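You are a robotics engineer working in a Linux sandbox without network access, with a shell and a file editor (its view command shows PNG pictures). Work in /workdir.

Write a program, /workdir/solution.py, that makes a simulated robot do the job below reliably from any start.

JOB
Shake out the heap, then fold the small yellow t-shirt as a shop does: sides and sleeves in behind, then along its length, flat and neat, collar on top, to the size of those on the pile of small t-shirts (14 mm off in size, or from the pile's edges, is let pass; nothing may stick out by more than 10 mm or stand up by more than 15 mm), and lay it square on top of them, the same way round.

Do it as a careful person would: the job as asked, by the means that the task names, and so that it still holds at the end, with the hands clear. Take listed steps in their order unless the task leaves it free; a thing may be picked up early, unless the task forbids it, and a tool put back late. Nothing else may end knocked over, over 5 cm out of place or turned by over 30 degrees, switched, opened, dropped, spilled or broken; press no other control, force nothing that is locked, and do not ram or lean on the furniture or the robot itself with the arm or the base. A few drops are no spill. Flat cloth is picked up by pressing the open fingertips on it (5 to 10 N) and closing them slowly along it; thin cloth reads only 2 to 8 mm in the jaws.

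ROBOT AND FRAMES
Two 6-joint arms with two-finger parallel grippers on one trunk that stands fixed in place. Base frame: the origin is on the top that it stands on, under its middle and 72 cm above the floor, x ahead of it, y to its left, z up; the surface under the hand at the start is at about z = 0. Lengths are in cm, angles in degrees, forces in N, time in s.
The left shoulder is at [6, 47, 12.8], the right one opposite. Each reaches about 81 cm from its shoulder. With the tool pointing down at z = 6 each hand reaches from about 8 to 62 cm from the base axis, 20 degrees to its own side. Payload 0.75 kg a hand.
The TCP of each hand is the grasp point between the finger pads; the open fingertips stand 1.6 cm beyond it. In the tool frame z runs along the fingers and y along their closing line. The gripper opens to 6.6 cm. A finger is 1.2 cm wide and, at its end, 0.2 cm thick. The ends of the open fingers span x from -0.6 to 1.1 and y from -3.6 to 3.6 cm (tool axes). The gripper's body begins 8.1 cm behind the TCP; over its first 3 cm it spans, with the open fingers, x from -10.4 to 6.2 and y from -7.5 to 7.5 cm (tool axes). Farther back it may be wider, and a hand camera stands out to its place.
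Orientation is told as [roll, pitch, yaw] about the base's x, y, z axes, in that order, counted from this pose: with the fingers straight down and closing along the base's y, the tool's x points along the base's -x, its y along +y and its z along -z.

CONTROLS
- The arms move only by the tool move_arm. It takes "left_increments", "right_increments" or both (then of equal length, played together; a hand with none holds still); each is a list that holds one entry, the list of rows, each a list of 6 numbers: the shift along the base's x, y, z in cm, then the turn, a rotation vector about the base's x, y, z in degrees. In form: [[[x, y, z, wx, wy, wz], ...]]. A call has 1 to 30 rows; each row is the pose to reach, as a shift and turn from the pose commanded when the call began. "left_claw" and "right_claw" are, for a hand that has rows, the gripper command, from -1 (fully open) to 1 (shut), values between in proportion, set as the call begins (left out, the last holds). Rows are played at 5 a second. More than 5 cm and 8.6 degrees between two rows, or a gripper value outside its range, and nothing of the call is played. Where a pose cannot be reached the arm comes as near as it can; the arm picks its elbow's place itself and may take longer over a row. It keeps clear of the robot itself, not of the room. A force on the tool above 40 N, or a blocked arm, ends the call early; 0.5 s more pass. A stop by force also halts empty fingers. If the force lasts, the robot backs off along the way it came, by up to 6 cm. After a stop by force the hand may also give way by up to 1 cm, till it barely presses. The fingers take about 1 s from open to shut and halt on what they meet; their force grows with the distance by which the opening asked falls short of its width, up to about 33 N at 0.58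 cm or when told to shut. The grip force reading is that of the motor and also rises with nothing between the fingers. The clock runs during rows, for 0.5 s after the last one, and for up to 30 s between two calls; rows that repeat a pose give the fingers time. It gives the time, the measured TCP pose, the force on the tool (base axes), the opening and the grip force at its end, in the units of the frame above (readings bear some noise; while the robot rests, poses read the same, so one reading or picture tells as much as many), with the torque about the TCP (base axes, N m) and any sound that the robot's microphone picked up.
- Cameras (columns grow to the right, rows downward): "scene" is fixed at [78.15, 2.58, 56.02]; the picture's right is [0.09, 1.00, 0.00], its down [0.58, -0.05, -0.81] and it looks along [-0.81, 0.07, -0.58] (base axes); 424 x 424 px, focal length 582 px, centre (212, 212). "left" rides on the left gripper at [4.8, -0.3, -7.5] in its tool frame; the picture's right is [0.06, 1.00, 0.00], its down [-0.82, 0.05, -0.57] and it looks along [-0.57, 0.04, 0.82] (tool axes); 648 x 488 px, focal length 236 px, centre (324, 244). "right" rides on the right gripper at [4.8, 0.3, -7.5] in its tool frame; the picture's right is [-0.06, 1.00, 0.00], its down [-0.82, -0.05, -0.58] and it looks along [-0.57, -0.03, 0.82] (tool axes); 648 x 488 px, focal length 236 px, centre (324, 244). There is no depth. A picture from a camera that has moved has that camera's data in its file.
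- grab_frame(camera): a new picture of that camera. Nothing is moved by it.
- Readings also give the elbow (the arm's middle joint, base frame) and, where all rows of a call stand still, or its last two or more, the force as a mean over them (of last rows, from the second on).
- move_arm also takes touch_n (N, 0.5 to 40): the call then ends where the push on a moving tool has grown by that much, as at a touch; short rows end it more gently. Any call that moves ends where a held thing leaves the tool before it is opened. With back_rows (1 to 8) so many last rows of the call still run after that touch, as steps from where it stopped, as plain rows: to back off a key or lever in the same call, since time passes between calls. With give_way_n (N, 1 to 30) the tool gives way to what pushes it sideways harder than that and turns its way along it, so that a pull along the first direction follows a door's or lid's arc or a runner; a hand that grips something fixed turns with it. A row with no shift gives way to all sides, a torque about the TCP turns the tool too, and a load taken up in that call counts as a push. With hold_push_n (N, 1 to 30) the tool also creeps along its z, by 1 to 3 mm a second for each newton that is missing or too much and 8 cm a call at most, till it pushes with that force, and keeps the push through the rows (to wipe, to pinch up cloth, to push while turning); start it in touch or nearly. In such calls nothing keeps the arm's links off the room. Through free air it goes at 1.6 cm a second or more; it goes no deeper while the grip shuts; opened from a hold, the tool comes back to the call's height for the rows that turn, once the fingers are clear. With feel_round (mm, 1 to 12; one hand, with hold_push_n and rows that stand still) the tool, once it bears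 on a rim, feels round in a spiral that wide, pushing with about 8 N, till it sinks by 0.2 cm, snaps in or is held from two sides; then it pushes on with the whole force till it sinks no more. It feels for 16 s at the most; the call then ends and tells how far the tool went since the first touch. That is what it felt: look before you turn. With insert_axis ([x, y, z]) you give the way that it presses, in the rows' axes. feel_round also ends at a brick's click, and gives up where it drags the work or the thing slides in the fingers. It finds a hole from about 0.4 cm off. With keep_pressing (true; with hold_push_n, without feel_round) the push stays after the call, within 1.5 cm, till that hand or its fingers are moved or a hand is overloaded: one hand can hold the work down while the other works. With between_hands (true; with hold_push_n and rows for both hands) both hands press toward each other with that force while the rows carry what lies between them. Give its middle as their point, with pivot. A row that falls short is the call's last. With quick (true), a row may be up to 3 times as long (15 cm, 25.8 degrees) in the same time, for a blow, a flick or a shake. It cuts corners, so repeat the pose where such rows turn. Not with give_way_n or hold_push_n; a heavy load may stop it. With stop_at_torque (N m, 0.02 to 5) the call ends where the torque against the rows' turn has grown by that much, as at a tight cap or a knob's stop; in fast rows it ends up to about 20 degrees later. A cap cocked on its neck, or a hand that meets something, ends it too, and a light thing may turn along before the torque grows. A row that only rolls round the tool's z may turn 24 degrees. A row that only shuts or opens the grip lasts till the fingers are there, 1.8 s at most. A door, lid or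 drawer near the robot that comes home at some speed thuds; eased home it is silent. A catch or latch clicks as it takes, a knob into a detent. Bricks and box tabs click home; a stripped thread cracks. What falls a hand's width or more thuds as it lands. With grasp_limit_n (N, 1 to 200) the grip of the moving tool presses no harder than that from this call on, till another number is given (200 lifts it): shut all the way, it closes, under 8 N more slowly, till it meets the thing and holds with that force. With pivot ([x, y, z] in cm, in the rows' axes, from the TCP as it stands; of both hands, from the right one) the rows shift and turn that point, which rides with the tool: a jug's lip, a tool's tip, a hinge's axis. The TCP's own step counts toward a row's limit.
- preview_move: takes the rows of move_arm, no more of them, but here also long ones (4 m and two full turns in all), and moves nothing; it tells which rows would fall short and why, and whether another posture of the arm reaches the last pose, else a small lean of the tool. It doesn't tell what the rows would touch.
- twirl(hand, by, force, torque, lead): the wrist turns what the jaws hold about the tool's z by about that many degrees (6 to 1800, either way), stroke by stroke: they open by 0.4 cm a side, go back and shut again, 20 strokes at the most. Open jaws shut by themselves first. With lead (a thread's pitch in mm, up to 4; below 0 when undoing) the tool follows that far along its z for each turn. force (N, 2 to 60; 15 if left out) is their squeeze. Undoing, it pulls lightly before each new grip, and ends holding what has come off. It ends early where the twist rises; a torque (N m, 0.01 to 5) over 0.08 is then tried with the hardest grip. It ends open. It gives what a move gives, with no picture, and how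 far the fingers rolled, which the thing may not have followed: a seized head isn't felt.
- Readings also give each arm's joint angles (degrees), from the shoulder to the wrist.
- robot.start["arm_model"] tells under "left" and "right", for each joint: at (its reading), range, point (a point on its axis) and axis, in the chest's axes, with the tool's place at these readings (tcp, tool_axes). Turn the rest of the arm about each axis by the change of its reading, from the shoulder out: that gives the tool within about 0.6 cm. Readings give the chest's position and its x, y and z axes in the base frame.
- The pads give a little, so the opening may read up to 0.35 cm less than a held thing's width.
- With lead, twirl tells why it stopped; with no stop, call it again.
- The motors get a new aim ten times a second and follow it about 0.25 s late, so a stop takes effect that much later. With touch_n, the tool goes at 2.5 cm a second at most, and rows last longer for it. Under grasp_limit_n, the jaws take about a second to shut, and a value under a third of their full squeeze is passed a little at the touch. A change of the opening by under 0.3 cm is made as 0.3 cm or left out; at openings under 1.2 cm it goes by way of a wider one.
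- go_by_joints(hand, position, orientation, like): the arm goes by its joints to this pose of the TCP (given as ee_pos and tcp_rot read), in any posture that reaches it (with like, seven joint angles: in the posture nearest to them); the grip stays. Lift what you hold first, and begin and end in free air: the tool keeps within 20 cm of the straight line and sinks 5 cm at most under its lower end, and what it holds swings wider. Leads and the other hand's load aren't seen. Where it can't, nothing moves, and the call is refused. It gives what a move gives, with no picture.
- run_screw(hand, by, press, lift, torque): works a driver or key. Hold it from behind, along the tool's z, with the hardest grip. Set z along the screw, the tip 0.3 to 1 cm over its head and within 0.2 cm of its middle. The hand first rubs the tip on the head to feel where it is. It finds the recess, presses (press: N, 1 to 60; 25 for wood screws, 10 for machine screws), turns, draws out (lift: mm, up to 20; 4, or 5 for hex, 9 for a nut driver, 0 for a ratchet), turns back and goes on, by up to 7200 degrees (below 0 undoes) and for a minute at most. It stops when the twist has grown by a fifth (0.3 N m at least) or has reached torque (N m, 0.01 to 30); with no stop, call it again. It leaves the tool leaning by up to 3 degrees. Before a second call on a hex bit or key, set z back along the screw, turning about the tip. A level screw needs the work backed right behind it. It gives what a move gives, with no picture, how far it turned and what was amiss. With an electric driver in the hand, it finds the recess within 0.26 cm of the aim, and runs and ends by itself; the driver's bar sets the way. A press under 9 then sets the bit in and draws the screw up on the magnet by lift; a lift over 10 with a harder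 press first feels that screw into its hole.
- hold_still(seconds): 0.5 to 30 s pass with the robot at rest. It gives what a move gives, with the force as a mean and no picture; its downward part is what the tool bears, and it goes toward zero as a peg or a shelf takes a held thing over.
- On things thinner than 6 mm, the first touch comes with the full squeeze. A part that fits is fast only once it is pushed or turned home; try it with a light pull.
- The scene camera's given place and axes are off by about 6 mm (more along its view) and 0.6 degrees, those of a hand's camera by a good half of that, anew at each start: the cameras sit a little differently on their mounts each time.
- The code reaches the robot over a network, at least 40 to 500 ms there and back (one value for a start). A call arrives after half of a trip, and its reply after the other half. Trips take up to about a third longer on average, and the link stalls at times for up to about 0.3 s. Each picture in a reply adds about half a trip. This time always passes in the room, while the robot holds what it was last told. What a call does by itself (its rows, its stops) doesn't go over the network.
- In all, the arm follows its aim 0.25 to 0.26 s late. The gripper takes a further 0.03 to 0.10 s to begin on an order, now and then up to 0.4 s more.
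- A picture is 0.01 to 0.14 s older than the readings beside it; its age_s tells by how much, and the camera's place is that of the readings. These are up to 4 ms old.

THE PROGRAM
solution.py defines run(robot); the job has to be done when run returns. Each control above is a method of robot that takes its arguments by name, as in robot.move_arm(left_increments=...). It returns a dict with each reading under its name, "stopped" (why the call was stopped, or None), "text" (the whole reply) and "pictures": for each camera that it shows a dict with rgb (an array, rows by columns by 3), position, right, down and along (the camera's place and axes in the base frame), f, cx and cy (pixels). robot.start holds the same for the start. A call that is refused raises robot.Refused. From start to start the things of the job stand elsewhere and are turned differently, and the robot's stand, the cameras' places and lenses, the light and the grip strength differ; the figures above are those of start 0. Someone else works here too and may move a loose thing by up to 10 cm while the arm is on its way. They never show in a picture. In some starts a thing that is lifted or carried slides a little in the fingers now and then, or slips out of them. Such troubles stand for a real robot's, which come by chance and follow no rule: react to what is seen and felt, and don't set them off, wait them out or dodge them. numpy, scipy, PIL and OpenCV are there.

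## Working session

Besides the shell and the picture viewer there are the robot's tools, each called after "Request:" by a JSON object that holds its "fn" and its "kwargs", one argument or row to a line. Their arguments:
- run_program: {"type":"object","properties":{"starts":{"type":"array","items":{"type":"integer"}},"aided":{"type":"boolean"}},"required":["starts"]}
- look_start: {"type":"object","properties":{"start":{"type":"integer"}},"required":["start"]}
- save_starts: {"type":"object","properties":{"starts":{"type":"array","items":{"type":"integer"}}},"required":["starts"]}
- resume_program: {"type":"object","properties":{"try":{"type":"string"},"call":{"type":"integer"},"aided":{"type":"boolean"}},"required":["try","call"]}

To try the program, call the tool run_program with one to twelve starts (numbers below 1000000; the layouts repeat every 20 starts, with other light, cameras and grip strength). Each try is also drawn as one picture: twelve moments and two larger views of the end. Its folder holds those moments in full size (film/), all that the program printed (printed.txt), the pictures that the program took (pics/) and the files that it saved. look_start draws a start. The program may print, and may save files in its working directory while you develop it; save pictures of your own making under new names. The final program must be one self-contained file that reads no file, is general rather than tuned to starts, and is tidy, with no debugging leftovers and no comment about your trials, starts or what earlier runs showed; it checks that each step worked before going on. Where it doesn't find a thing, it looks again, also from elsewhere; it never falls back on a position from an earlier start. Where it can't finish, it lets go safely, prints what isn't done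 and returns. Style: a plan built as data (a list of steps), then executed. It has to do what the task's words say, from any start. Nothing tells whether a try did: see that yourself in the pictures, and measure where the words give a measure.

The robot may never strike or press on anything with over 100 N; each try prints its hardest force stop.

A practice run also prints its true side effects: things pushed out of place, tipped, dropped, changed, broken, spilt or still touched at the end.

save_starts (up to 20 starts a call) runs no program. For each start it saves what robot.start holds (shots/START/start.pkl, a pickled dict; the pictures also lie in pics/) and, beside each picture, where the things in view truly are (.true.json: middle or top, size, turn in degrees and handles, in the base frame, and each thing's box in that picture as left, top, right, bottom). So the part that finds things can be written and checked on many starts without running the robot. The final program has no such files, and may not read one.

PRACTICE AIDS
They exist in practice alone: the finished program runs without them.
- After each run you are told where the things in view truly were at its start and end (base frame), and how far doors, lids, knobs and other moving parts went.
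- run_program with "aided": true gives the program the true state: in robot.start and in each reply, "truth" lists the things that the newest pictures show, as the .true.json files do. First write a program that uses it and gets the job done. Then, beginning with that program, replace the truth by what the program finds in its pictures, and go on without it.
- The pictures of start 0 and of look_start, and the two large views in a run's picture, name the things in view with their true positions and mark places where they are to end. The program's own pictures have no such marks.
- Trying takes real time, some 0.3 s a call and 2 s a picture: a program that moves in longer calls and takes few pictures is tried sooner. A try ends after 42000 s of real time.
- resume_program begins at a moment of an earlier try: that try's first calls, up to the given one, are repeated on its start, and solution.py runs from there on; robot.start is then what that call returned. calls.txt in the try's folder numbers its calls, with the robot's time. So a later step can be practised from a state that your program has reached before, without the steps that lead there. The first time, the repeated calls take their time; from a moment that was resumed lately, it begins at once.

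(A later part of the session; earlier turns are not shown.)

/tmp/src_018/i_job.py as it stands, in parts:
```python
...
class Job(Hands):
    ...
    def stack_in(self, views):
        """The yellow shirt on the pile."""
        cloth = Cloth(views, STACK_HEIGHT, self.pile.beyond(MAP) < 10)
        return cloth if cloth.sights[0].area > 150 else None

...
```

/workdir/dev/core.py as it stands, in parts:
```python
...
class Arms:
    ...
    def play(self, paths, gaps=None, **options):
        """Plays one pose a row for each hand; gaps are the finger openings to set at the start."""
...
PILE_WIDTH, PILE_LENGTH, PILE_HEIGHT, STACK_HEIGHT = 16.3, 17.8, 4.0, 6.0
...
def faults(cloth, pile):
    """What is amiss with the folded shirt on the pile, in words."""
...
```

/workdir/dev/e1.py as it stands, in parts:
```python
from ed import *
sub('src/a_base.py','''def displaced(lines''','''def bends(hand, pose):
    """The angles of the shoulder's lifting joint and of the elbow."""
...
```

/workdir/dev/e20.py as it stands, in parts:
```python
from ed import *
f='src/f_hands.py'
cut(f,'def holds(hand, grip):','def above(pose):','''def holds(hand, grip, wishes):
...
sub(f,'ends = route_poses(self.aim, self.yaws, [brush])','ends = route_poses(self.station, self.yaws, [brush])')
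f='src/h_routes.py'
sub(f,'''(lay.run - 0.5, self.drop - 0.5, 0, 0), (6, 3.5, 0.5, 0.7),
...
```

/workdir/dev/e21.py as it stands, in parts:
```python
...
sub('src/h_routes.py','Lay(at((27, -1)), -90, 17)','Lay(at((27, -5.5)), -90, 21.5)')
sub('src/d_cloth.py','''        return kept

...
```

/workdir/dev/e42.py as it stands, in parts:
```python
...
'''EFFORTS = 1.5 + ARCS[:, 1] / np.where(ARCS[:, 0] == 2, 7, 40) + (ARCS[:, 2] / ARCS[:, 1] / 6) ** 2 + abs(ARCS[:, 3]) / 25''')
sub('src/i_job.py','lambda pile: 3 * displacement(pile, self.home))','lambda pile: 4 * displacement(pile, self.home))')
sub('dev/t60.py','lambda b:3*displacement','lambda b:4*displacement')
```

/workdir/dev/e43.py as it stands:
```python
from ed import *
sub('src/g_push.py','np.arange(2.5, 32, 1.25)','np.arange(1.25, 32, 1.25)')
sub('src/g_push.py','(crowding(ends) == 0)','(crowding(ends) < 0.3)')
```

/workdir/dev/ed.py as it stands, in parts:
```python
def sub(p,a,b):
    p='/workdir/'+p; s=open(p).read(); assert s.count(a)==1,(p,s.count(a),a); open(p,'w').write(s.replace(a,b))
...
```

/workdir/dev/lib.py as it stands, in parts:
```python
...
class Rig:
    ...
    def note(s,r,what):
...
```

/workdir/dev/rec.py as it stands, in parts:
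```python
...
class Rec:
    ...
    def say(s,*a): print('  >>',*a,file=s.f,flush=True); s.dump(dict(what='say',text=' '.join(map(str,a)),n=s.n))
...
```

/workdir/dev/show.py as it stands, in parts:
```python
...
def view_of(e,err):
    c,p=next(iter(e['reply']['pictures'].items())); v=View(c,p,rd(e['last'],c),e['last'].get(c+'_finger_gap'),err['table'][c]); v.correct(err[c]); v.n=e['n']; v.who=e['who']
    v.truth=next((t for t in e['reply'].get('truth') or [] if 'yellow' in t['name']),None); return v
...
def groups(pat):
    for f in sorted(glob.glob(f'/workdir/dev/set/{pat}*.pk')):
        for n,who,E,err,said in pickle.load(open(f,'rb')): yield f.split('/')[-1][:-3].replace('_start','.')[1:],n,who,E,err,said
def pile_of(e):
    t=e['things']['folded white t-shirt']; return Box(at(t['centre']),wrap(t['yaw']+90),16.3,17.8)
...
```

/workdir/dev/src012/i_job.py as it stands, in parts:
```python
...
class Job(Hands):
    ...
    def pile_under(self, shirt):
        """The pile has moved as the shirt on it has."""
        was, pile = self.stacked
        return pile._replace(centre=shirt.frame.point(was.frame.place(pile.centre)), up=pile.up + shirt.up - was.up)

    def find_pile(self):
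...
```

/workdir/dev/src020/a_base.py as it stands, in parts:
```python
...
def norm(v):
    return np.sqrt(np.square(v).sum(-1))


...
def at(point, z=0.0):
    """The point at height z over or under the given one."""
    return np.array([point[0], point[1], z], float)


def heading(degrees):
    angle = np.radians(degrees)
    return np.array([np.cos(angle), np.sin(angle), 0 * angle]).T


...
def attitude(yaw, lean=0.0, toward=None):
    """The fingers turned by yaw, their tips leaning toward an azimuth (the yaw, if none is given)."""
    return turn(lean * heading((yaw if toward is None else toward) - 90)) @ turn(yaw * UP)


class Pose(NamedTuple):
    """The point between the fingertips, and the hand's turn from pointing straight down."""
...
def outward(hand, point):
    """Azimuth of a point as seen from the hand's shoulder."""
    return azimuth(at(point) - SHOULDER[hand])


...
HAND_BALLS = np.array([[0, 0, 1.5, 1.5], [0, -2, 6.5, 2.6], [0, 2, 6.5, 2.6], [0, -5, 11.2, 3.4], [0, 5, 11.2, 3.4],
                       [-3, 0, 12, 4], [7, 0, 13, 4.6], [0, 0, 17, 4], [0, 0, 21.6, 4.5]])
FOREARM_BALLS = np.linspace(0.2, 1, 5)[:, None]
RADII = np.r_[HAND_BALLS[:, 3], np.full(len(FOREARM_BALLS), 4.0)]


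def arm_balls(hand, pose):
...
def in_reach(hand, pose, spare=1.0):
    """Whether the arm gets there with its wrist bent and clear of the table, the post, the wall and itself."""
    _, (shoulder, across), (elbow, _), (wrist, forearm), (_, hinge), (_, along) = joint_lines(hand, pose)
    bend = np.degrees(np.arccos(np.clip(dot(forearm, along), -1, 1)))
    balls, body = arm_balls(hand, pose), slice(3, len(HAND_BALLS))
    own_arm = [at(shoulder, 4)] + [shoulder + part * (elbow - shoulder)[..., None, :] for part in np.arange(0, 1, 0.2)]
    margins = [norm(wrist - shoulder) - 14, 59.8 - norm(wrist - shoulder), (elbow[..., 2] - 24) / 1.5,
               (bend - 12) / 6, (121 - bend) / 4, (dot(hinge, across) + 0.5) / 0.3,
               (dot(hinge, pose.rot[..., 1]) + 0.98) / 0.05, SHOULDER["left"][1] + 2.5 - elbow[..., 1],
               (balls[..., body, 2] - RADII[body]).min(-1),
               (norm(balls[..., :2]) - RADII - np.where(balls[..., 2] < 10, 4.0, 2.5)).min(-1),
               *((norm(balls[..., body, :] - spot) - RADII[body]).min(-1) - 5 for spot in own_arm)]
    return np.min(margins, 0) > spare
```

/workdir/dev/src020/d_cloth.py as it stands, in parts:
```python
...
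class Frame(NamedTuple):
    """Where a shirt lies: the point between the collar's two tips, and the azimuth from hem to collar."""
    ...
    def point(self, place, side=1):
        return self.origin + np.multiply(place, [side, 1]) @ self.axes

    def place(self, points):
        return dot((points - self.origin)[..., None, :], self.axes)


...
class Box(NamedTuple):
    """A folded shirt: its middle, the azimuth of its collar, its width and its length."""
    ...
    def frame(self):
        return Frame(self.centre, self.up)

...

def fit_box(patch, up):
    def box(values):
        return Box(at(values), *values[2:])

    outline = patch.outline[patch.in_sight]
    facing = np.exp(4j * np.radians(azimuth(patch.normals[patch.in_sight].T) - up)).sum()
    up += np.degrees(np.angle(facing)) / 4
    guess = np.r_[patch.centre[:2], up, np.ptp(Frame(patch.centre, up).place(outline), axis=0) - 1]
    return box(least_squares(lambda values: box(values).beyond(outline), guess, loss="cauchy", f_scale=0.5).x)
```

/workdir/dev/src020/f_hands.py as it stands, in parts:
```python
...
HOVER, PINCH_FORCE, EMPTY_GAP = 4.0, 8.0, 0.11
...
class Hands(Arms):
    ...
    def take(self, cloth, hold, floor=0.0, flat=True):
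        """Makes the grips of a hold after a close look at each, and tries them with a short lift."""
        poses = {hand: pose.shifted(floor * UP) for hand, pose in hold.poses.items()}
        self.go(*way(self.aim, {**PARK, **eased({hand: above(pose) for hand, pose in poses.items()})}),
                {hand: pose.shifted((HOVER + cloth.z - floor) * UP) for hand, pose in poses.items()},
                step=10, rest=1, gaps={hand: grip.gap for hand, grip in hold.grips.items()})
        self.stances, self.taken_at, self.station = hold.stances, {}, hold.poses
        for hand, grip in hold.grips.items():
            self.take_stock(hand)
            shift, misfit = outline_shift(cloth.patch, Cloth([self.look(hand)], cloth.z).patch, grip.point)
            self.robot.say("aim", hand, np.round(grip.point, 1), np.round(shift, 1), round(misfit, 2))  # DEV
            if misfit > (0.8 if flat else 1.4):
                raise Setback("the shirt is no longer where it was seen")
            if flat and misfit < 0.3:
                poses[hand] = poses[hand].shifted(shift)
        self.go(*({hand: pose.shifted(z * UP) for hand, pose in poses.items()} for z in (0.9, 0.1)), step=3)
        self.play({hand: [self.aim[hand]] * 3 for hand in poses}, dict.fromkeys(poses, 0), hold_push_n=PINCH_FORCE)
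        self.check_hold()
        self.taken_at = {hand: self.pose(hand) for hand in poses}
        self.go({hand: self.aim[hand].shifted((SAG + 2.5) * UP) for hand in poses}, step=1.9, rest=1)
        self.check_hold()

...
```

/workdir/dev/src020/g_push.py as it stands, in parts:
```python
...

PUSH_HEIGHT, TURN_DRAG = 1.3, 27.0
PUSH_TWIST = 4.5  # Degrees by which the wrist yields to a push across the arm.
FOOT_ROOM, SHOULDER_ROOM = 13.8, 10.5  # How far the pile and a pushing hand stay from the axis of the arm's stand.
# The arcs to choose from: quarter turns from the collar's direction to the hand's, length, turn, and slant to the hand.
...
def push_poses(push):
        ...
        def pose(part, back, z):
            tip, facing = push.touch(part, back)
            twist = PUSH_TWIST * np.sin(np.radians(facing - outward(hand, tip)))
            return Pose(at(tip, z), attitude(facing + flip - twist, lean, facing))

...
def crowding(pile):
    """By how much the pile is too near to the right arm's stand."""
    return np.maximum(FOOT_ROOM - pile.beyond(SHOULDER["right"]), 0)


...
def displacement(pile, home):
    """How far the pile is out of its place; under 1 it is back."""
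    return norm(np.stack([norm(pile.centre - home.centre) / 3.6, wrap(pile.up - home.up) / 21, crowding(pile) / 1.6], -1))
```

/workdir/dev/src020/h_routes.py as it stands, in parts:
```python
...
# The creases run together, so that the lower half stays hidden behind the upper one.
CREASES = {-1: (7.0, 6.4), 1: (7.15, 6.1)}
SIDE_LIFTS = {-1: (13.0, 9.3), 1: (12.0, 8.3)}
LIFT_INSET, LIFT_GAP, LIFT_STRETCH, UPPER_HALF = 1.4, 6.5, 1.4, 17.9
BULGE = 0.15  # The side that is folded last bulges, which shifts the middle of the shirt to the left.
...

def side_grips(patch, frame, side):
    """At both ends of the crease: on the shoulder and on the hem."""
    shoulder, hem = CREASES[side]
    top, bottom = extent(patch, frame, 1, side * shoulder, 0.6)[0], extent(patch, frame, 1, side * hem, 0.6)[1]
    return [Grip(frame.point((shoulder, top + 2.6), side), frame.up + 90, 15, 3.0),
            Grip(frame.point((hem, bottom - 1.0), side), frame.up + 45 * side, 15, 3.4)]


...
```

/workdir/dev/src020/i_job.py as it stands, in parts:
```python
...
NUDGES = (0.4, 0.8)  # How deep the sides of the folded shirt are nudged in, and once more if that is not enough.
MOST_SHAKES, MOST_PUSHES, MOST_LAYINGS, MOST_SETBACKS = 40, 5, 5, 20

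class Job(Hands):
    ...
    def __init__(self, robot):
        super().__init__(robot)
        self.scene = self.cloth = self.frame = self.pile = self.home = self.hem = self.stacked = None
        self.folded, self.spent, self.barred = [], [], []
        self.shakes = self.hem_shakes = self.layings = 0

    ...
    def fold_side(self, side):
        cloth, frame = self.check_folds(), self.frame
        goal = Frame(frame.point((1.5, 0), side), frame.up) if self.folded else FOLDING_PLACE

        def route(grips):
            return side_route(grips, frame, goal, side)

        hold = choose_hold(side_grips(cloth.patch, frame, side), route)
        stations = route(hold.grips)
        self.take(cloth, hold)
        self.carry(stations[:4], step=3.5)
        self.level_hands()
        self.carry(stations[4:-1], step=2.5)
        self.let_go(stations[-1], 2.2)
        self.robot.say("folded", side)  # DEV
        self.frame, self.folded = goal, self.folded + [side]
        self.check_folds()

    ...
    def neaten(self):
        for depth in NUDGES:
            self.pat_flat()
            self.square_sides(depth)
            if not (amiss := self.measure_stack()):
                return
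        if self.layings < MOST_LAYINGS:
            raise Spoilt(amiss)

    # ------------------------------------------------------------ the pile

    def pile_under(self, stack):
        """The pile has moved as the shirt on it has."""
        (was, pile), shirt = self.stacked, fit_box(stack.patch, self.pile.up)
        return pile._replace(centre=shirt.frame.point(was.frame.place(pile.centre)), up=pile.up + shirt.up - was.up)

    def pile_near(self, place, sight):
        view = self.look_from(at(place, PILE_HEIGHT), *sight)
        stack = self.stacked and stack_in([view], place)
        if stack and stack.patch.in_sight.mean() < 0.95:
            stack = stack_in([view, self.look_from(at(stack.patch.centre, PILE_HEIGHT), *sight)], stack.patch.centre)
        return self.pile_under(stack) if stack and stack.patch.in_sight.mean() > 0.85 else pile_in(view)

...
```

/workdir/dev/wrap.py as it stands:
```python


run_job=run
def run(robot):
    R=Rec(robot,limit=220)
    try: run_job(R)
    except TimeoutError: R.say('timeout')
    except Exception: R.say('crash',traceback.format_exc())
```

```bash
cd /workdir/dev && cat > e44.py <<'EOF'
from ed import *
# keep clear of the towel rail
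sub('src/a_base.py','''RADII = np.r_[HAND_BALLS[:, 3], np.full(len(FOREARM_BALLS), 4.0)]
''','''RADII = np.r_[HAND_BALLS[:, 3], np.full(len(FOREARM_BALLS), 4.0)]
TOWEL_RAIL = np.array([[56.5, 25.7, 35], [62, 27.7, 35]])  # The end of the rail that reaches over the table.
''')
sub('src/a_base.py','clear of the table, the post, the wall and itself.','clear of the table, the post, the wall, the rail and itself.')
sub('src/a_base.py','''               *((norm(balls[..., body, :] - spot) - RADII[body]).min(-1) - 5 for spot in own_arm)]''',
'''               *((norm(balls[..., body, :] - spot) - RADII[body]).min(-1) - 5 for spot in (*own_arm, *TOWEL_RAIL))]''')
# press first, then shut
sub('src/f_hands.py','''        self.play({hand: [self.aim[hand]] * 3 for hand in poses}, dict.fromkeys(poses, 0), hold_push_n=PINCH_FORCE)
''','''        for gaps in None, dict.fromkeys(poses, 0):  # The fingers have to bear on the cloth before they begin to shut.
            self.play({hand: [self.aim[hand]] * 3 for hand in poses}, gaps, hold_push_n=PINCH_FORCE)
''')
# box of known size
sub('src/d_cloth.py','''def fit_box(patch, up):
    def box(values):
        return Box(at(values), *values[2:])
''','''def fit_box(patch, up, size=()):
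    """The box, turned about so, that fits the outline best; of that width and length, if they are given."""
    def box(values):
        return Box(at(values), *values[2:], *size)
''')
sub('src/d_cloth.py','''np.ptp(Frame(patch.centre, up).place(outline), axis=0) - 1]
''','''np.ptp(Frame(patch.centre, up).place(outline), axis=0) - 1][:5 - len(size)]
''')
sub('src/i_job.py','''        (was, pile), shirt = self.stacked, fit_box(stack.patch, self.pile.up)
''','''        was, pile = self.stacked
        shirt = fit_box(stack.patch, self.pile.up, (was.width, was.length))
''')
sub('src/i_job.py','stack.patch.in_sight.mean() > 0.85 else','stack.patch.in_sight.mean() > 0.65 else')
sub('src/i_job.py','stack.patch.in_sight.mean() < 0.95:','stack.patch.in_sight.mean() < 0.85:')
# pushes
sub('src/g_push.py','PUSH_HEIGHT, TURN_DRAG = 1.3, 27.0\n','''TURN_DRAG = 27.0
PUSH_HEIGHT, PUSH_RIDE = 1.05, 0.35  # A hand that pushes toward its own shoulder rides higher by PUSH_RIDE.
''')
sub('src/g_push.py','''            twist = PUSH_TWIST * np.sin(np.radians(facing - outward(hand, tip)))
            return Pose(at(tip, z), attitude(facing + flip - twist, lean, facing))''',
'''            ahead, across, _ = heading(facing - outward(hand, tip))
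            return Pose(at(tip, z + PUSH_RIDE * ahead), attitude(facing + flip - PUSH_TWIST * across, lean, facing))''')
sub('src/g_push.py','FOOT_ROOM, SHOULDER_ROOM = 13.8, 10.5','FOOT_ROOM, SHOULDER_ROOM = 14.3, 10.5')
sub('src/g_push.py','crowding(pile) / 1.6]','crowding(pile) / 2.1]')
# creases
sub('src/h_routes.py','CREASES = {-1: (7.0, 6.4), 1: (7.15, 6.1)}','CREASES = {-1: (6.85, 6.3), 1: (6.95, 6.05)}')
sub('src/h_routes.py','1.4, 6.5, 1.4, 17.9','1.4, 6.5, 1.4, 17.7')
sub('src/h_routes.py','''def side_grips(patch, frame, side):
    """At both ends of the crease: on the shoulder and on the hem."""
    shoulder, hem = CREASES[side]
''','''def side_grips(patch, frame, side, trim):
    """At both ends of the crease, moved in by the trim: on the shoulder and on the hem."""
    shoulder, hem = np.subtract(CREASES[side], trim)
''')
sub('src/i_job.py','side_grips(cloth.patch, frame, side)','side_grips(cloth.patch, frame, side, self.trim)')
sub('src/i_job.py','self.shakes = self.hem_shakes = self.layings = 0','self.shakes = self.hem_shakes = self.layings = self.trim = 0')
sub('src/i_job.py','''        if self.layings < MOST_LAYINGS:
''','''        if self.layings < MOST_LAYINGS:
            self.trim = np.clip(self.trim + (self.stacked[0].width - BEST_WIDTH) / 6, -0.4, 0.4)
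            self.robot.say("trim", round(self.stacked[0].width, 2), round(self.trim, 2))  # DEV
''')
sub('src/i_job.py','''MOST_SHAKES, MOST_PUSHES, MOST_LAYINGS, MOST_SETBACKS = 40, 5, 5, 20''','''BEST_WIDTH = PILE_WIDTH - 0.5  # Half way down the folded shirt; it is wider at the shoulders.
MOST_SHAKES, MOST_PUSHES, MOST_LAYINGS, MOST_SETBACKS = 45, 5, 6, 20''')
EOF
python3 e44.py; cd ..; ./build.sh; cd dev; cat > t73.py <<'EOF'
from show import *
# width of the fitted box against the mid-edge measure, and the pile as found under the stack
G=list(groups('020')); rows=[]; errs=[]; stacked=None
for i,(name,n,who,E,err,said) in enumerate(G):
    if 'neaten/measure' in who:
        P=pile_of(E[0]); V=[view_of(e,err) for e in E]; st=stack_in(V,P.centre); b=fit_box(st.sights[0],P.up); faults(st,P); o=np.array(faults.note[0]); rows.append([b.width-16.3,o[0,:2].sum(),o[1,:2].sum()]); stacked=b,P
    if 'return_pile' in who and 'pile_near' in who:
        for e in E[:6]:
            P=pile_of(e); v=view_of(e,err); st=stack_in([v],P.centre)
            if st and st.patch.in_sight.mean()>.65:
                was,p0=stacked; out=[]
                for size in ((),(was.width,was.length)):
                    s=fit_box(st.patch,P.up+5,size); out+=[*(s.frame.point(was.frame.place(p0.centre))-P.centre)[:2],p0.up+s.up-was.up-P.up]
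                errs.append([st.patch.in_sight.mean(),*out])
np.set_printoptions(precision=2,suppress=True); R=np.array(rows); print(R.mean(0),R.std(0),np.corrcoef(R.T)[0]); X=np.array(errs); print(X[X[:,0]<.97]); print(X.std(0))
EOF
OMP_NUM_THREADS=1 python3 t73.py
```

```text
[-0.59  1.14 -0.2 ] [0.57 0.71 0.61] [1.   0.79 0.88]
[[ 0.81  0.05 -0.11 -1.76  0.06 -0.12 -1.87]
 [ 0.83  0.09 -0.23 -2.84  0.1  -0.26 -2.88]
 [ 0.85  0.21 -0.07 -1.46  0.16 -0.09 -1.06]
 [ 0.83  0.29 -0.22 -2.31  0.23 -0.24 -1.93]
 [ 0.72  0.33  0.17 -5.16  0.24  0.07 -2.79]
 [ 0.82 -0.05 -0.44  0.49 -0.06 -0.46 -0.21]
 [ 0.75 -0.08 -0.45 -0.66 -0.08 -0.46 -0.84]
 [ 0.88  0.   -0.43  2.77  0.04 -0.37  1.73]
 [ 0.89 -0.01 -0.44  2.74 -0.   -0.34  2.17]
 [ 0.86  0.01 -0.22  0.25  0.02 -0.25  0.04]
 [ 0.89 -0.09 -0.02  2.6  -0.09 -0.03  2.98]
 [ 0.86 -0.01  0.05 -0.01 -0.02  0.05 -0.  ]
 [ 0.85  0.03  0.   -0.49  0.02  0.   -0.44]
 [ 0.86 -0.04 -0.02 -0.38 -0.04 -0.02 -0.38]
 [ 0.86 -0.05 -0.01 -0.83 -0.05 -0.01 -0.85]
 [ 0.75  0.06  0.04  1.22  0.04  0.04  1.04]
 [ 0.84 -0.05 -0.12 -0.64 -0.06 -0.1  -0.51]
 [ 0.82  0.14  0.19 -1.46  0.2   0.17 -0.97]
 [ 0.82  0.11  0.1  -2.74  0.14  0.15 -2.66]
 [ 0.74  0.13 -0.36  1.13  0.23 -0.35  0.53]
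 [ 0.89  0.33 -0.36 -0.53  0.34 -0.33 -0.65]
 [ 0.83  0.01  0.02  0.1   0.01  0.02  0.12]
 [ 0.88  0.03  0.01  0.09  0.03  0.02  0.12]
 [ 0.9   0.01 -0.05 -0.03  0.02 -0.04 -0.19]
 [ 0.89 -0.01 -0.07 -0.18 -0.01 -0.07 -0.14]
 [ 0.8   0.21  0.04  1.45  0.19  0.03  1.22]
 [ 0.85  0.09 -0.06  0.66  0.09 -0.06  0.6 ]
 [ 0.83  0.04  0.02  0.37  0.03  0.03  0.31]
 [ 0.82  0.02 -0.    0.19  0.02  0.    0.28]
 [ 0.83  0.01  0.14 -0.74 -0.14  0.1   0.43]
 [ 0.8   0.    0.09 -1.02 -0.18  0.07  0.6 ]
 [ 0.76 -0.18  0.23 -0.82  0.06  0.26 -1.65]
 [ 0.89  0.37 -0.19  0.43  0.37 -0.22  0.39]
 [ 0.89  0.36 -0.19  0.28  0.36 -0.22  0.25]
 [ 0.89  0.19 -0.36  0.24  0.23 -0.38 -0.07]
 [ 0.88  0.19 -0.34  0.29  0.23 -0.37 -0.11]
 [ 0.75  0.02  0.08 -0.54  0.01  0.11 -0.31]
 [ 0.78  0.09  0.03 -0.57  0.08  0.06 -0.35]
 [ 0.78  0.56  0.18  0.44  0.57  0.26  1.84]
 [ 0.8   0.48  0.2   1.54  0.52  0.27  2.67]
 [ 0.71 -0.29 -0.19 -0.99 -0.05 -0.1  -0.43]
 [ 0.79 -0.03 -0.05 -0.35 -0.05  0.03 -0.06]
 [ 0.74 -0.83 -0.17 -0.8  -0.68  0.06  0.49]
 [ 0.77 -0.65  0.24  0.31 -0.71  0.13  0.31]
 [ 0.73 -0.36  0.17  3.34 -0.42  0.16  3.16]
 [ 0.75 -0.57  0.21  2.8  -0.45  0.14  2.74]
 [ 0.75 -0.67 -0.11 -1.54 -0.6  -0.01 -0.26]
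 [ 0.77 -0.66  0.2   0.31 -0.71  0.11  0.47]
 [ 0.76  0.62 -0.01 -4.63  0.62  0.02 -4.4 ]
 [ 0.79  0.63 -0.11 -4.51  0.61 -0.08 -4.24]
 [ 0.85  1.08  0.17 -2.27  1.13  0.27 -0.6 ]
 [ 0.84  1.03  0.2  -1.84  1.06  0.27 -0.94]
 [ 0.75  1.01  0.02 -4.26  1.05  0.04 -2.96]
 [ 0.74  0.66  0.03 -4.79  0.67  0.05 -4.3 ]
 [ 0.72  0.75  0.04 -1.69  0.71 -0.07 -2.73]
 [ 0.84  0.47 -0.08 -2.72  0.48 -0.13 -2.82]
 [ 0.76  0.53 -0.01 -4.27  0.53  0.02 -3.83]
 [ 0.75  0.52 -0.03 -4.32  0.52  0.01 -3.87]
 [ 0.78  1.    0.05 -2.74  1.08  0.19 -1.11]
 [ 0.8   0.93  0.25 -2.37  0.6   0.08 -3.3 ]
 [ 0.82  0.11  0.02  0.56  0.09  0.01  0.67]
 [ 0.82  0.11  0.01  0.64  0.09  0.    0.84]
 [ 0.84  0.13  0.19  3.08  0.1   0.22  5.54]
 [ 0.88  0.14  0.22  3.46  0.1   0.23  5.25]
 [ 0.84  0.18  0.1   1.04  0.16  0.12  1.43]
 [ 0.87  0.2   0.08  0.72  0.19  0.1   0.93]
 [ 0.89  0.34 -0.44  1.36  0.35 -0.43  1.45]
 [ 0.87  0.4  -0.45  0.86  0.4  -0.43  1.04]
 [ 0.79  0.05 -0.01 -0.68  0.04  0.   -0.36]
 [ 0.84  0.04 -0.05 -0.79  0.03 -0.04 -0.42]
 [ 0.82  0.6   0.15  0.43  0.56  0.12  0.2 ]
 [ 0.82  0.59  0.15  0.92  0.58  0.11  0.96]
 [ 0.74  0.57 -0.06 -1.92  0.54 -0.06 -1.95]
 [ 0.76  0.06 -0.04  0.36  0.06 -0.04  0.56]
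 [ 0.8   0.06 -0.05 -0.59  0.04 -0.03  0.01]
 [ 0.77  0.41  0.09  0.99  0.35  0.09  0.6 ]
 [ 0.74  0.31  0.07  0.95  0.25  0.06  0.64]
 [ 0.68  0.28  0.04  0.24  0.33  0.05 -0.42]
 [ 0.84  0.04 -0.08 -1.04  0.02 -0.04 -0.73]
 [ 0.86  0.03 -0.04 -0.17  0.02 -0.02 -0.01]
 [ 0.82 -0.23 -0.11 -0.26 -0.28 -0.15  0.34]
 [ 0.86 -0.29 -0.14  0.66 -0.31 -0.15  0.86]
 [ 0.78  0.12  0.18  1.41  0.14  0.18  1.21]
 [ 0.76  0.08  0.13  1.25  0.08  0.1   0.64]
 [ 0.81  0.56  0.25  0.05  0.51  0.31  1.47]
 [ 0.84  0.51  0.29  0.21  0.49  0.34  1.52]
 [ 0.76 -0.08 -0.18  1.22 -0.08 -0.16  1.08]
 [ 0.8  -0.12 -0.2   1.51 -0.14 -0.19  1.38]
 [ 0.73  0.11 -0.23 -0.24  0.05 -0.15 -0.88]
 [ 0.77  0.14 -0.25  0.45  0.07 -0.18  0.38]
 [ 0.66  0.07  0.42  3.95  0.   -0.11  3.34]
 [ 0.78  0.03 -0.19  1.37  0.   -0.18  1.16]
 [ 0.87  0.02 -0.01  0.15  0.    0.02  0.23]
 [ 0.87  0.03 -0.03 -0.37  0.01 -0.01 -0.24]
 [ 0.88  0.11 -0.14 -0.1   0.07 -0.12  0.1 ]
 [ 0.88  0.09 -0.12  0.16  0.06 -0.09  0.3 ]
 [ 0.86 -0.16 -0.2  -1.28 -0.1  -0.11  0.03]
 [ 0.88 -0.17 -0.18 -0.91 -0.13 -0.09  0.09]
 [ 0.81 -0.02 -0.01  0.22 -0.03 -0.01  0.32]
 [ 0.8   0.   -0.01  0.01 -0.   -0.    0.09]
 [ 0.85  0.38  0.13  0.35  0.3   0.09  0.52]
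 [ 0.89  0.39  0.11  0.38  0.3   0.09  0.86]
 [ 0.86 -0.   -0.12  0.97  0.03 -0.12  0.79]
 [ 0.87  0.03 -0.11  1.18  0.06 -0.11  1.06]]
[0.05 0.34 0.18 1.77 0.34 0.17 1.73]
```

```bash
cd /workdir; ls; ls src dev | head -150; wc -l src/*.py; cat build.sh
```

```text
build.sh
dev
pics
runs
shots
solution.py
src
start0
view
dev:
__pycache__
cal.py
cal_004_start0.pkl
cal_004_start2.pkl
core.py
dry.sh
e1.py
e20.py
e21.py
e22.py
e40.py
e41.py
e42.py
e43.py
e44.py
ed.py
ex.py
fake.py
fin.py
hang.py
k1.py
lib.py
lite.py
mk.py
mont.py
pin.py
pushes.pk
q.py
raw.py
rec.py
rt.py
s007.py
s010.py
s011.py
seq.py
set
show.py
src012
src013
src014
src015
src020
t1.py
t10.py
t11.py
t12.py
t13.py
t14.py
t15.py
t2.py
t20.py
t21.py
t22.py
t23.py
t24.py
t25.py
t26.py
t27.py
t28.py
t29.py
t3.py
t30.py
t31.py
t32.py
t33.py
t34.py
t35.py
t36.py
t37.py
t38.py
t39.py
t4.py
t40.py
t41.py
t42.py
t43.py
t44.py
t45.py
t46.py
t47.py
t48.py
t49.py
t5.py
t50.py
t51.py
t52.py
t53.py
t54.py
t55.py
t56.py
t57.py
t58.py
t59.py
t6.py
t60.py
t61.py
t62.py
t63.py
t64.py
t65.py
t66.py
t67.py
t68.py
t69.py
t7.py
t70.py
t71.py
t72.py
t73.py
t8.py
t8b.py
t9.py
tr.py
vis.py
wrap.py

src:
a_base.py
b_see.py
c_move.py
d_cloth.py
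e_find.py
f_hands.py
g_push.py
h_routes.py
i_job.py
  159 src/a_base.py
  198 src/b_see.py
  100 src/c_move.py
  202 src/d_cloth.py
  107 src/e_find.py
  254 src/f_hands.py
  112 src/g_push.py
  146 src/h_routes.py
  408 src/i_job.py
 1686 total
#!/bin/sh
# build.sh [final]
cd /workdir; cat src/[a-z]_*.py > dev/core.py
if [ "$1" = final ]; then grep -v '# DEV$' dev/core.py > solution.py
else (cat dev/core.py; sed '/^def load/,$d' dev/rec.py; cat dev/wrap.py) > solution.py; fi
```

```bash
cd /workdir; cat src/a_base.py src/b_see.py
```

```text
import contextlib
import itertools
from typing import NamedTuple

import cv2
import numpy as np
from scipy.ndimage import (binary_fill_holes, distance_transform_edt, gaussian_filter1d, map_coordinates,
                           maximum_filter1d, minimum_filter1d)
from scipy.optimize import least_squares
from scipy.spatial import cKDTree
from scipy.spatial.transform import Rotation

# ---------------------------------------------------------------- geometry

HANDS = ("left", "right")
SIDE = {"left": 1, "right": -1}
OTHER = {"left": "right", "right": "left"}
SHOULDER = {hand: np.array([6.0, 47.0 * SIDE[hand], 12.8]) for hand in HANDS}
UPPER_ARM, FOREARM, WRIST_TO_TIP, TCP_TO_TIP = 30.6, 30.0, 21.6, 1.6
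FULL_GAP = 6.6
UP = np.array([0.0, 0.0, 1.0])


def norm(v):
    return np.sqrt(np.square(v).sum(-1))


def unit(v):
    return np.asarray(v, float) / np.maximum(norm(v), 1e-9)[..., None]


def dot(a, b):
    return (a * b).sum(-1)


def cross(a, b):
    return a[..., [1, 2, 0]] * b[..., [2, 0, 1]] - a[..., [2, 0, 1]] * b[..., [1, 2, 0]]


def at(point, z=0.0):
    """The point at height z over or under the given one."""
    return np.array([point[0], point[1], z], float)


def heading(degrees):
    angle = np.radians(degrees)
    return np.array([np.cos(angle), np.sin(angle), 0 * angle]).T


def azimuth(v):
    return np.degrees(np.arctan2(v[1], v[0]))


def wrap(degrees):
    return (degrees + 180) % 360 - 180


def turn(vector):
    """Rotation matrix of a rotation vector in degrees."""
    return cv2.Rodrigues(np.radians(np.asarray(vector, float)))[0]


def turn_between(a, b):
    return Rotation.from_matrix(b @ a.T).as_rotvec(degrees=True)


def attitude(yaw, lean=0.0, toward=None):
    """The fingers turned by yaw, their tips leaning toward an azimuth (the yaw, if none is given)."""
    return turn(lean * heading((yaw if toward is None else toward) - 90)) @ turn(yaw * UP)


class Pose(NamedTuple):
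    """The point between the fingertips, and the hand's turn from pointing straight down."""
    tip: np.ndarray
    rot: np.ndarray

    @property
    def tcp(self):
        return self.tip + TCP_TO_TIP * self.rot[:, 2]

    def shifted(self, by):
        return Pose(self.tip + by, self.rot)

    def toward(self, other, part):
        return Pose(self.tip + part * (other.tip - self.tip),
                    turn(part * turn_between(self.rot, other.rot)) @ self.rot)


def outward(hand, point):
    """Azimuth of a point as seen from the hand's shoulder."""
    return azimuth(at(point) - SHOULDER[hand])


def joint_lines(hand, pose):
    """A point on each of the six joint axes and its direction, from the shoulder out. Takes many poses at once."""
    shoulder, along = SHOULDER[hand], -pose.rot[..., 2]
    wrist = pose.tip - WRIST_TO_TIP * along
    reach, span = unit(wrist - shoulder), np.clip(norm(wrist - shoulder), 5, UPPER_ARM + FOREARM - 0.01)[..., None]
    across = unit(cross(UP, reach))
    ahead = (UPPER_ARM ** 2 + span ** 2 - FOREARM ** 2) / (2 * span)
    elbow = shoulder + ahead * reach + np.sqrt(UPPER_ARM ** 2 - ahead ** 2) * cross(reach, across)
    forearm = unit(wrist - elbow)
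    hinge = unit(cross(forearm, along))
    return [(shoulder, UP), (shoulder, across), (elbow, across), (wrist, forearm), (wrist, hinge), (wrist, along)]


def bends(hand, pose):
    """The angles of the shoulder's lifting joint and of the elbow."""
    _, (shoulder, across), (elbow, _), (_, forearm) = joint_lines(hand, pose)[:4]
    pitches = [np.degrees(np.arctan2(cross(UP, link) @ across, link[2])) for link in (elbow - shoulder, forearm)]
    return np.diff(pitches, prepend=0)


def displaced(lines, offsets, point, rot):
    """Where a frame on the hand gets to when each joint is turned by its offset."""
    for (origin, axis), offset in zip(lines[::-1], offsets[::-1]):
        step = turn(axis * offset)
        point, rot = origin + step @ (point - origin), step @ rot
    return point, rot


# Balls (x, y, z, radius) round the fingers, their rail, the camera, the motor and the wrist, from the fingertips.
HAND_BALLS = np.array([[0, 0, 1.5, 1.5], [0, -2, 6.5, 2.6], [0, 2, 6.5, 2.6], [0, -5, 11.2, 3.4], [0, 5, 11.2, 3.4],
                       [-3, 0, 12, 4], [7, 0, 13, 4.6], [0, 0, 17, 4], [0, 0, 21.6, 4.5]])
FOREARM_BALLS = np.linspace(0.2, 1, 5)[:, None]
RADII = np.r_[HAND_BALLS[:, 3], np.full(len(FOREARM_BALLS), 4.0)]
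TOWEL_RAIL = np.array([[56.5, 25.7, 35], [62, 27.7, 35]])  # The end of the rail that reaches over the table.


def arm_balls(hand, pose):
    """The middles of balls that cover the hand and the forearm."""
    (elbow, _), (wrist, _) = joint_lines(hand, pose)[2:4]
    return np.concatenate([pose.tip + HAND_BALLS[:, :3] @ pose.rot.swapaxes(-1, -2),
                           wrist[..., None, :] + FOREARM_BALLS * (elbow - wrist)[..., None, :]], -2)


def room_between(poses):
    a, b = (arm_balls(hand, poses[hand]) for hand in HANDS)
    return (norm(a[..., None, :] - b[..., None, :, :]) - RADII[:, None] - RADII).min((-1, -2))


def wrist_roll(hand, pose):
    hinge = joint_lines(hand, pose)[4][1]
    return np.degrees(np.arctan2(dot(hinge, pose.rot[..., 0]), dot(hinge, pose.rot[..., 1])))


def in_reach(hand, pose, spare=1.0):
    """Whether the arm gets there with its wrist bent and clear of the table, the post, the wall, the rail and itself."""
    _, (shoulder, across), (elbow, _), (wrist, forearm), (_, hinge), (_, along) = joint_lines(hand, pose)
    bend = np.degrees(np.arccos(np.clip(dot(forearm, along), -1, 1)))
    balls, body = arm_balls(hand, pose), slice(3, len(HAND_BALLS))
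    own_arm = [at(shoulder, 4)] + [shoulder + part * (elbow - shoulder)[..., None, :] for part in np.arange(0, 1, 0.2)]
    margins = [norm(wrist - shoulder) - 14, 59.8 - norm(wrist - shoulder), (elbow[..., 2] - 24) / 1.5,
               (bend - 12) / 6, (121 - bend) / 4, (dot(hinge, across) + 0.5) / 0.3,
               (dot(hinge, pose.rot[..., 1]) + 0.98) / 0.05, SHOULDER["left"][1] + 2.5 - elbow[..., 1],
               (balls[..., body, 2] - RADII[body]).min(-1),
               (norm(balls[..., :2]) - RADII - np.where(balls[..., 2] < 10, 4.0, 2.5)).min(-1),
               *((norm(balls[..., body, :] - spot) - RADII[body]).min(-1) - 5 for spot in (*own_arm, *TOWEL_RAIL))]
    return np.min(margins, 0) > spare
# ---------------------------------------------------------------- cameras

CELL = 0.25
MAP_ORIGIN = np.array([-4.0, -68.0])
MAP = np.stack(np.meshgrid(np.arange(MAP_ORIGIN[0], 74, CELL), np.arange(MAP_ORIGIN[1], 50, CELL), [0.0],
                           indexing="ij"), -1)[:, :, 0]
# How far each camera's data may be off: six joint offsets, then the mount's shift and turn.
SPREAD = {"left": np.array([1.2, 0.5, 0.5, 3, 3, 3, 0.25, 0.25, 0.25, 0.3, 0.3, 0.3]),
          "right": np.array([1.2, 0.5, 0.5, 3, 3, 3, 0.25, 0.25, 0.25, 0.3, 0.3, 0.3]),
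          "scene": np.array([0.5, 0.5, 0.8, 0.5, 0.5, 0.5])}

# Corners round one finger, from its tip.
FINGER = np.array([[-0.6, 0, 0], [0.6, 0, 0], [-0.6, 0.3, 0], [-1.6, 0, 7], [1.4, 0, 7], [-1.9, 4.5, 6], [1.4, 4.5, 6],
                   [-2, 5, 9], [3, 0, 9]])


def blur(image, sigma):
    return cv2.GaussianBlur(np.asarray(image, np.float32), (0, 0), sigma)


def disc(radius):
    return cv2.getStructuringElement(cv2.MORPH_ELLIPSE, (2 * radius + 1, 2 * radius + 1))


def grown(mask, radius):
    return cv2.dilate(mask.astype(np.uint8), disc(radius)) > 0


def shrunk(mask, radius):
    return cv2.erode(mask.astype(np.uint8), disc(radius)) > 0


def largest(mask):
    count, labels, stats, _ = cv2.connectedComponentsWithStats(mask.astype(np.uint8))
    return labels == 1 + stats[1:, cv2.CC_STAT_AREA].argmax() if count > 1 else mask


class View:
    """One picture, its camera's place, and what each pixel shows by its colour."""

    def __init__(self, camera, picture, reading=None, gap=FULL_GAP, table_colour=None):
        self.camera, self.rgb, self.focal, self.reading, self.gap = camera, picture["rgb"], picture["f"], reading, gap
        self.centre = np.array([picture["cx"], picture["cy"]]) - 0.5
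        axes = np.array([picture["right"], picture["down"], picture["along"]]).T
        self.told = np.array(picture["position"], float), Rotation.from_matrix(axes).as_matrix()
        self.place, self.axes = self.told
        self.lines = joint_lines(camera, reading) if camera in HANDS else []
        self.light = np.log(self.rgb.sum(2, dtype=np.float32) + 30)
        self._sort_colours(table_colour)

    def _sort_colours(self, known):
        """Colours are judged against the table's, which takes out the camera's cast and exposure."""
        smooth = blur(self.rgb, 0.8) + 3
        red, green, blue = np.log(smooth).transpose(2, 0, 1)
        warm, gold, level = red - green, green - blue, smooth.sum(2)
        rows, columns = np.indices(level.shape)
        rays = self.rays(np.stack([columns, rows], -1))
        spots = self.place + rays * (self.place[2] / np.maximum(-rays[..., 2:], 1e-3))
        table = (abs(spots[..., 0] - 35) < 30) & (abs(spots[..., 1] + 5) < 50) & (warm + gold > 0.25) & (level > 130)
        if known:
            table &= (abs(warm - known[0]) < 0.12) & (abs(gold - known[1] - 1.5 * (warm - known[0])) < 0.1)
        if table.sum() < 2000:
            self.table_colour = known or [np.median(a) for a in (warm, gold, level)]
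        else:
            self.table_colour = [np.median(a[table]) for a in (warm, gold, level)]
        warm0, gold0, level0 = self.table_colour
        self.tint = (gold - gold0) - 1.5 * (warm - warm0)
        self.pale = (gold0 + warm0) - (gold + warm)
        self.level = level / level0
        self.yellow = (self.tint > 0.23) & (self.pale < 0.35) & (self.level > 0.2)
        self.white = (self.pale > 0.4) & (self.level > 0.7)
        self.petal = (self.tint < -0.25) & (self.level > 0.3)
        self.wood = shrunk((abs(self.tint) < 0.2) & (abs(self.pale) < 0.4) & (self.level > 0.35), 2)

    def correct(self, error):
        (place, axes), self.error = self.told, error
        self.place, self.axes = displaced(self.lines, error[:-6], place + axes @ error[-6:-3], axes @ turn(error[-3:]))

    def open_pixels(self):
        """The pixels that the camera's own fingers leave free."""
        fingers = np.zeros(self.light.shape, np.uint8)
        if self.reading:
            tip, rot = displaced(self.lines, self.error[:-6], *self.reading)
            for side in (1, -1):
                corners = tip + ((FINGER + [0, self.gap / 2, 0]) * [1, side, 1]) @ rot.T
                cv2.fillConvexPoly(fingers, cv2.convexHull(self.pixels(corners).astype(np.int32)), 1)
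        return ~grown(fingers, 9)

    def rays(self, pixels):
        flat = (pixels - self.centre) / self.focal
        return np.concatenate([flat, np.ones_like(flat[..., :1])], -1) @ self.axes.T

    def spots(self, pixels, z=0.0):
        rays = self.rays(pixels)
        return self.place + rays * ((z - self.place[2]) / rays[..., 2:])

    def pixels(self, points):
        local = (points - self.place) @ self.axes
        return self.centre + self.focal * local[..., :2] / np.maximum(local[..., 2:], 1e-2)

    def sample(self, image, points):
        """The values that an image of this view has at a grid of points; zero outside of the view."""
        where = np.clip(self.pixels(points), -9, 9999).astype(np.float32)
        return cv2.remap(np.asarray(image, np.float32), where, None, cv2.INTER_LINEAR)


def feature_matches(views):
    """Pairs of pixels that show the same spot of the room, for the pairs of views of one hand."""
    sift = cv2.SIFT_create(2000, contrastThreshold=0.01)
    found = [sift.detectAndCompute(cv2.cvtColor(view.rgb, cv2.COLOR_RGB2GRAY), None) for view in views]
    matches = []
    for (a, (keys_a, marks_a)), (b, (keys_b, marks_b)) in itertools.combinations(zip(views, found), 2):
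        if a.camera != b.camera or min(len(keys_a), len(keys_b)) < 25:
            continue
        pairs = np.array([keys_a[best.queryIdx].pt + keys_b[best.trainIdx].pt
                          for best, second in cv2.BFMatcher().knnMatch(marks_a, marks_b, k=2)
                          if best.distance < 0.75 * second.distance]).reshape(-1, 4) - 0.25
        pairs = pairs[norm(pairs[:, :2] - pairs[:, 2:]) > 3]
        if len(pairs) < 25:
            continue
        _, agree = cv2.findEssentialMat((pairs[:, :2] - a.centre) / a.focal, (pairs[:, 2:] - b.centre) / b.focal,
                                        np.eye(3), cv2.RANSAC, 0.999, 1 / a.focal)
        if agree is not None and np.count_nonzero(agree) >= 22:
            pairs = pairs[agree.ravel() > 0]
            matches.append((a, b, pairs[::1 + len(pairs) // 150]))
    return matches


def grain_map(view):
    """The table's grain as seen from straight above, and where the view shows it."""
    shown = (view.sample(view.wood, MAP) > 0.5) & (norm(MAP - at(view.place)) < 1.7 * view.place[2])
    light = view.sample(blur(view.light, 0.8), MAP) * shown
    fine, coarse = (blur(light, sigma) / (blur(shown, sigma) + 1e-4) for sigma in (0.7, 2.5))
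    shown = shrunk(shown, 3)
    return np.clip(fine - coarse, -0.05, 0.05) * shown, shown


def grain_matches(views, search, half=14):
    """Pairs of pixels that show the same spot of the table, each with a weight for either direction."""
    matches = []
    grains = [grain_map(view) for view in views]
    wide = half + search
    for (a, (grain_a, shown_a)), (b, (grain_b, shown_b)) in itertools.combinations(zip(views, grains), 2):
        shared = cv2.blur(np.float32(shown_a & shown_b), (2 * half + 1, 2 * half + 1))
        rows = []
        for i, j in wide + 18 * np.argwhere(shared[wide:-wide:18, wide:-wide:18] > 0.97):
            score = cv2.matchTemplate(grain_b[i - wide:i + wide + 1, j - wide:j + wide + 1],
                                      grain_a[i - half:i + half + 1, j - half:j + half + 1], cv2.TM_CCOEFF_NORMED)
            u, v = np.unravel_index(score.argmax(), score.shape)
            if score[u, v] < 0.55 or min(u, v) == 0 or max(u, v) == 2 * search:
                continue
            peak = score[u - 1:u + 2, v - 1:v + 2].astype(float)
            slope = np.array([peak[2, 1] - peak[0, 1], peak[1, 2] - peak[1, 0]]) / 2
            skew = (peak[0, 2] + peak[2, 0] - peak[2, 2] - peak[0, 0]) / 4
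            curve = np.array([[2 * peak[1, 1] - peak[2, 1] - peak[0, 1], skew],
                              [skew, 2 * peak[1, 1] - peak[1, 2] - peak[1, 0]]])
            sharpness, directions = np.linalg.eigh(curve)
            if sharpness[0] > 1e-6:
                shift = np.clip(np.linalg.solve(curve, slope), -1, 1) + [u - search, v - search]
                weight = (directions * np.sqrt(sharpness / sharpness[1]) * [0.5, 1]).T
                rows.append(np.r_[a.pixels(MAP[i, j]), b.pixels(MAP[i, j] + at(shift * CELL)), weight.ravel()])
        if len(rows) > 3:
            matches.append((a, b, np.array(rows)))
    return matches


def fit_camera_errors(views):
    """The errors that make all views agree, and for each hand how many spots of the table bear them out."""
    def errors(scaled):
        return {name: part * SPREAD[name] for name, part in zip(SPREAD, np.split(scaled, [12, 24]))}

    def off_line(a, b, pairs):
        rays_a, rays_b, base = a.rays(pairs[:, :2]), b.rays(pairs[:, 2:]), b.place - a.place
        plane_a, plane_b = np.cross(base, rays_a), np.cross(base, rays_b)
        scale = np.hypot(norm(plane_b @ a.axes[:, :2]), norm(plane_a @ b.axes[:, :2]))
        return a.focal * (rays_a * plane_b).sum(1) / scale

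    def off_spot(a, b, rows):
        apart = (a.spots(rows[:, :2]) - b.spots(rows[:, 2:4]))[:, :2]
        return np.einsum("nij,nj->ni", rows[:, 4:].reshape(-1, 2, 2), apart) / 0.1

    def misfit(scaled):
        for view in views:
            view.correct(errors(scaled)[view.camera])
        off = np.concatenate([[0.0]] + [off_line(*m) for m in features] + [off_spot(*m).ravel() for m in grain])
        return np.r_[off / (1 + off ** 2) ** 0.4, 1.5 * scaled]

    features, grain, scaled = feature_matches(views), [], np.zeros(30)
    for search in (0, 12, 6):
        if search:
            grain = grain_matches(views, search)
        scaled = least_squares(misfit, scaled, max_nfev=30, ftol=1e-4).x
        misfit(scaled)
    support = {hand: sum(int((norm(off_spot(*m)) < 1).sum()) for m in grain if hand in (m[0].camera, m[1].camera))
               for hand in HANDS}
    return errors(scaled), support
```

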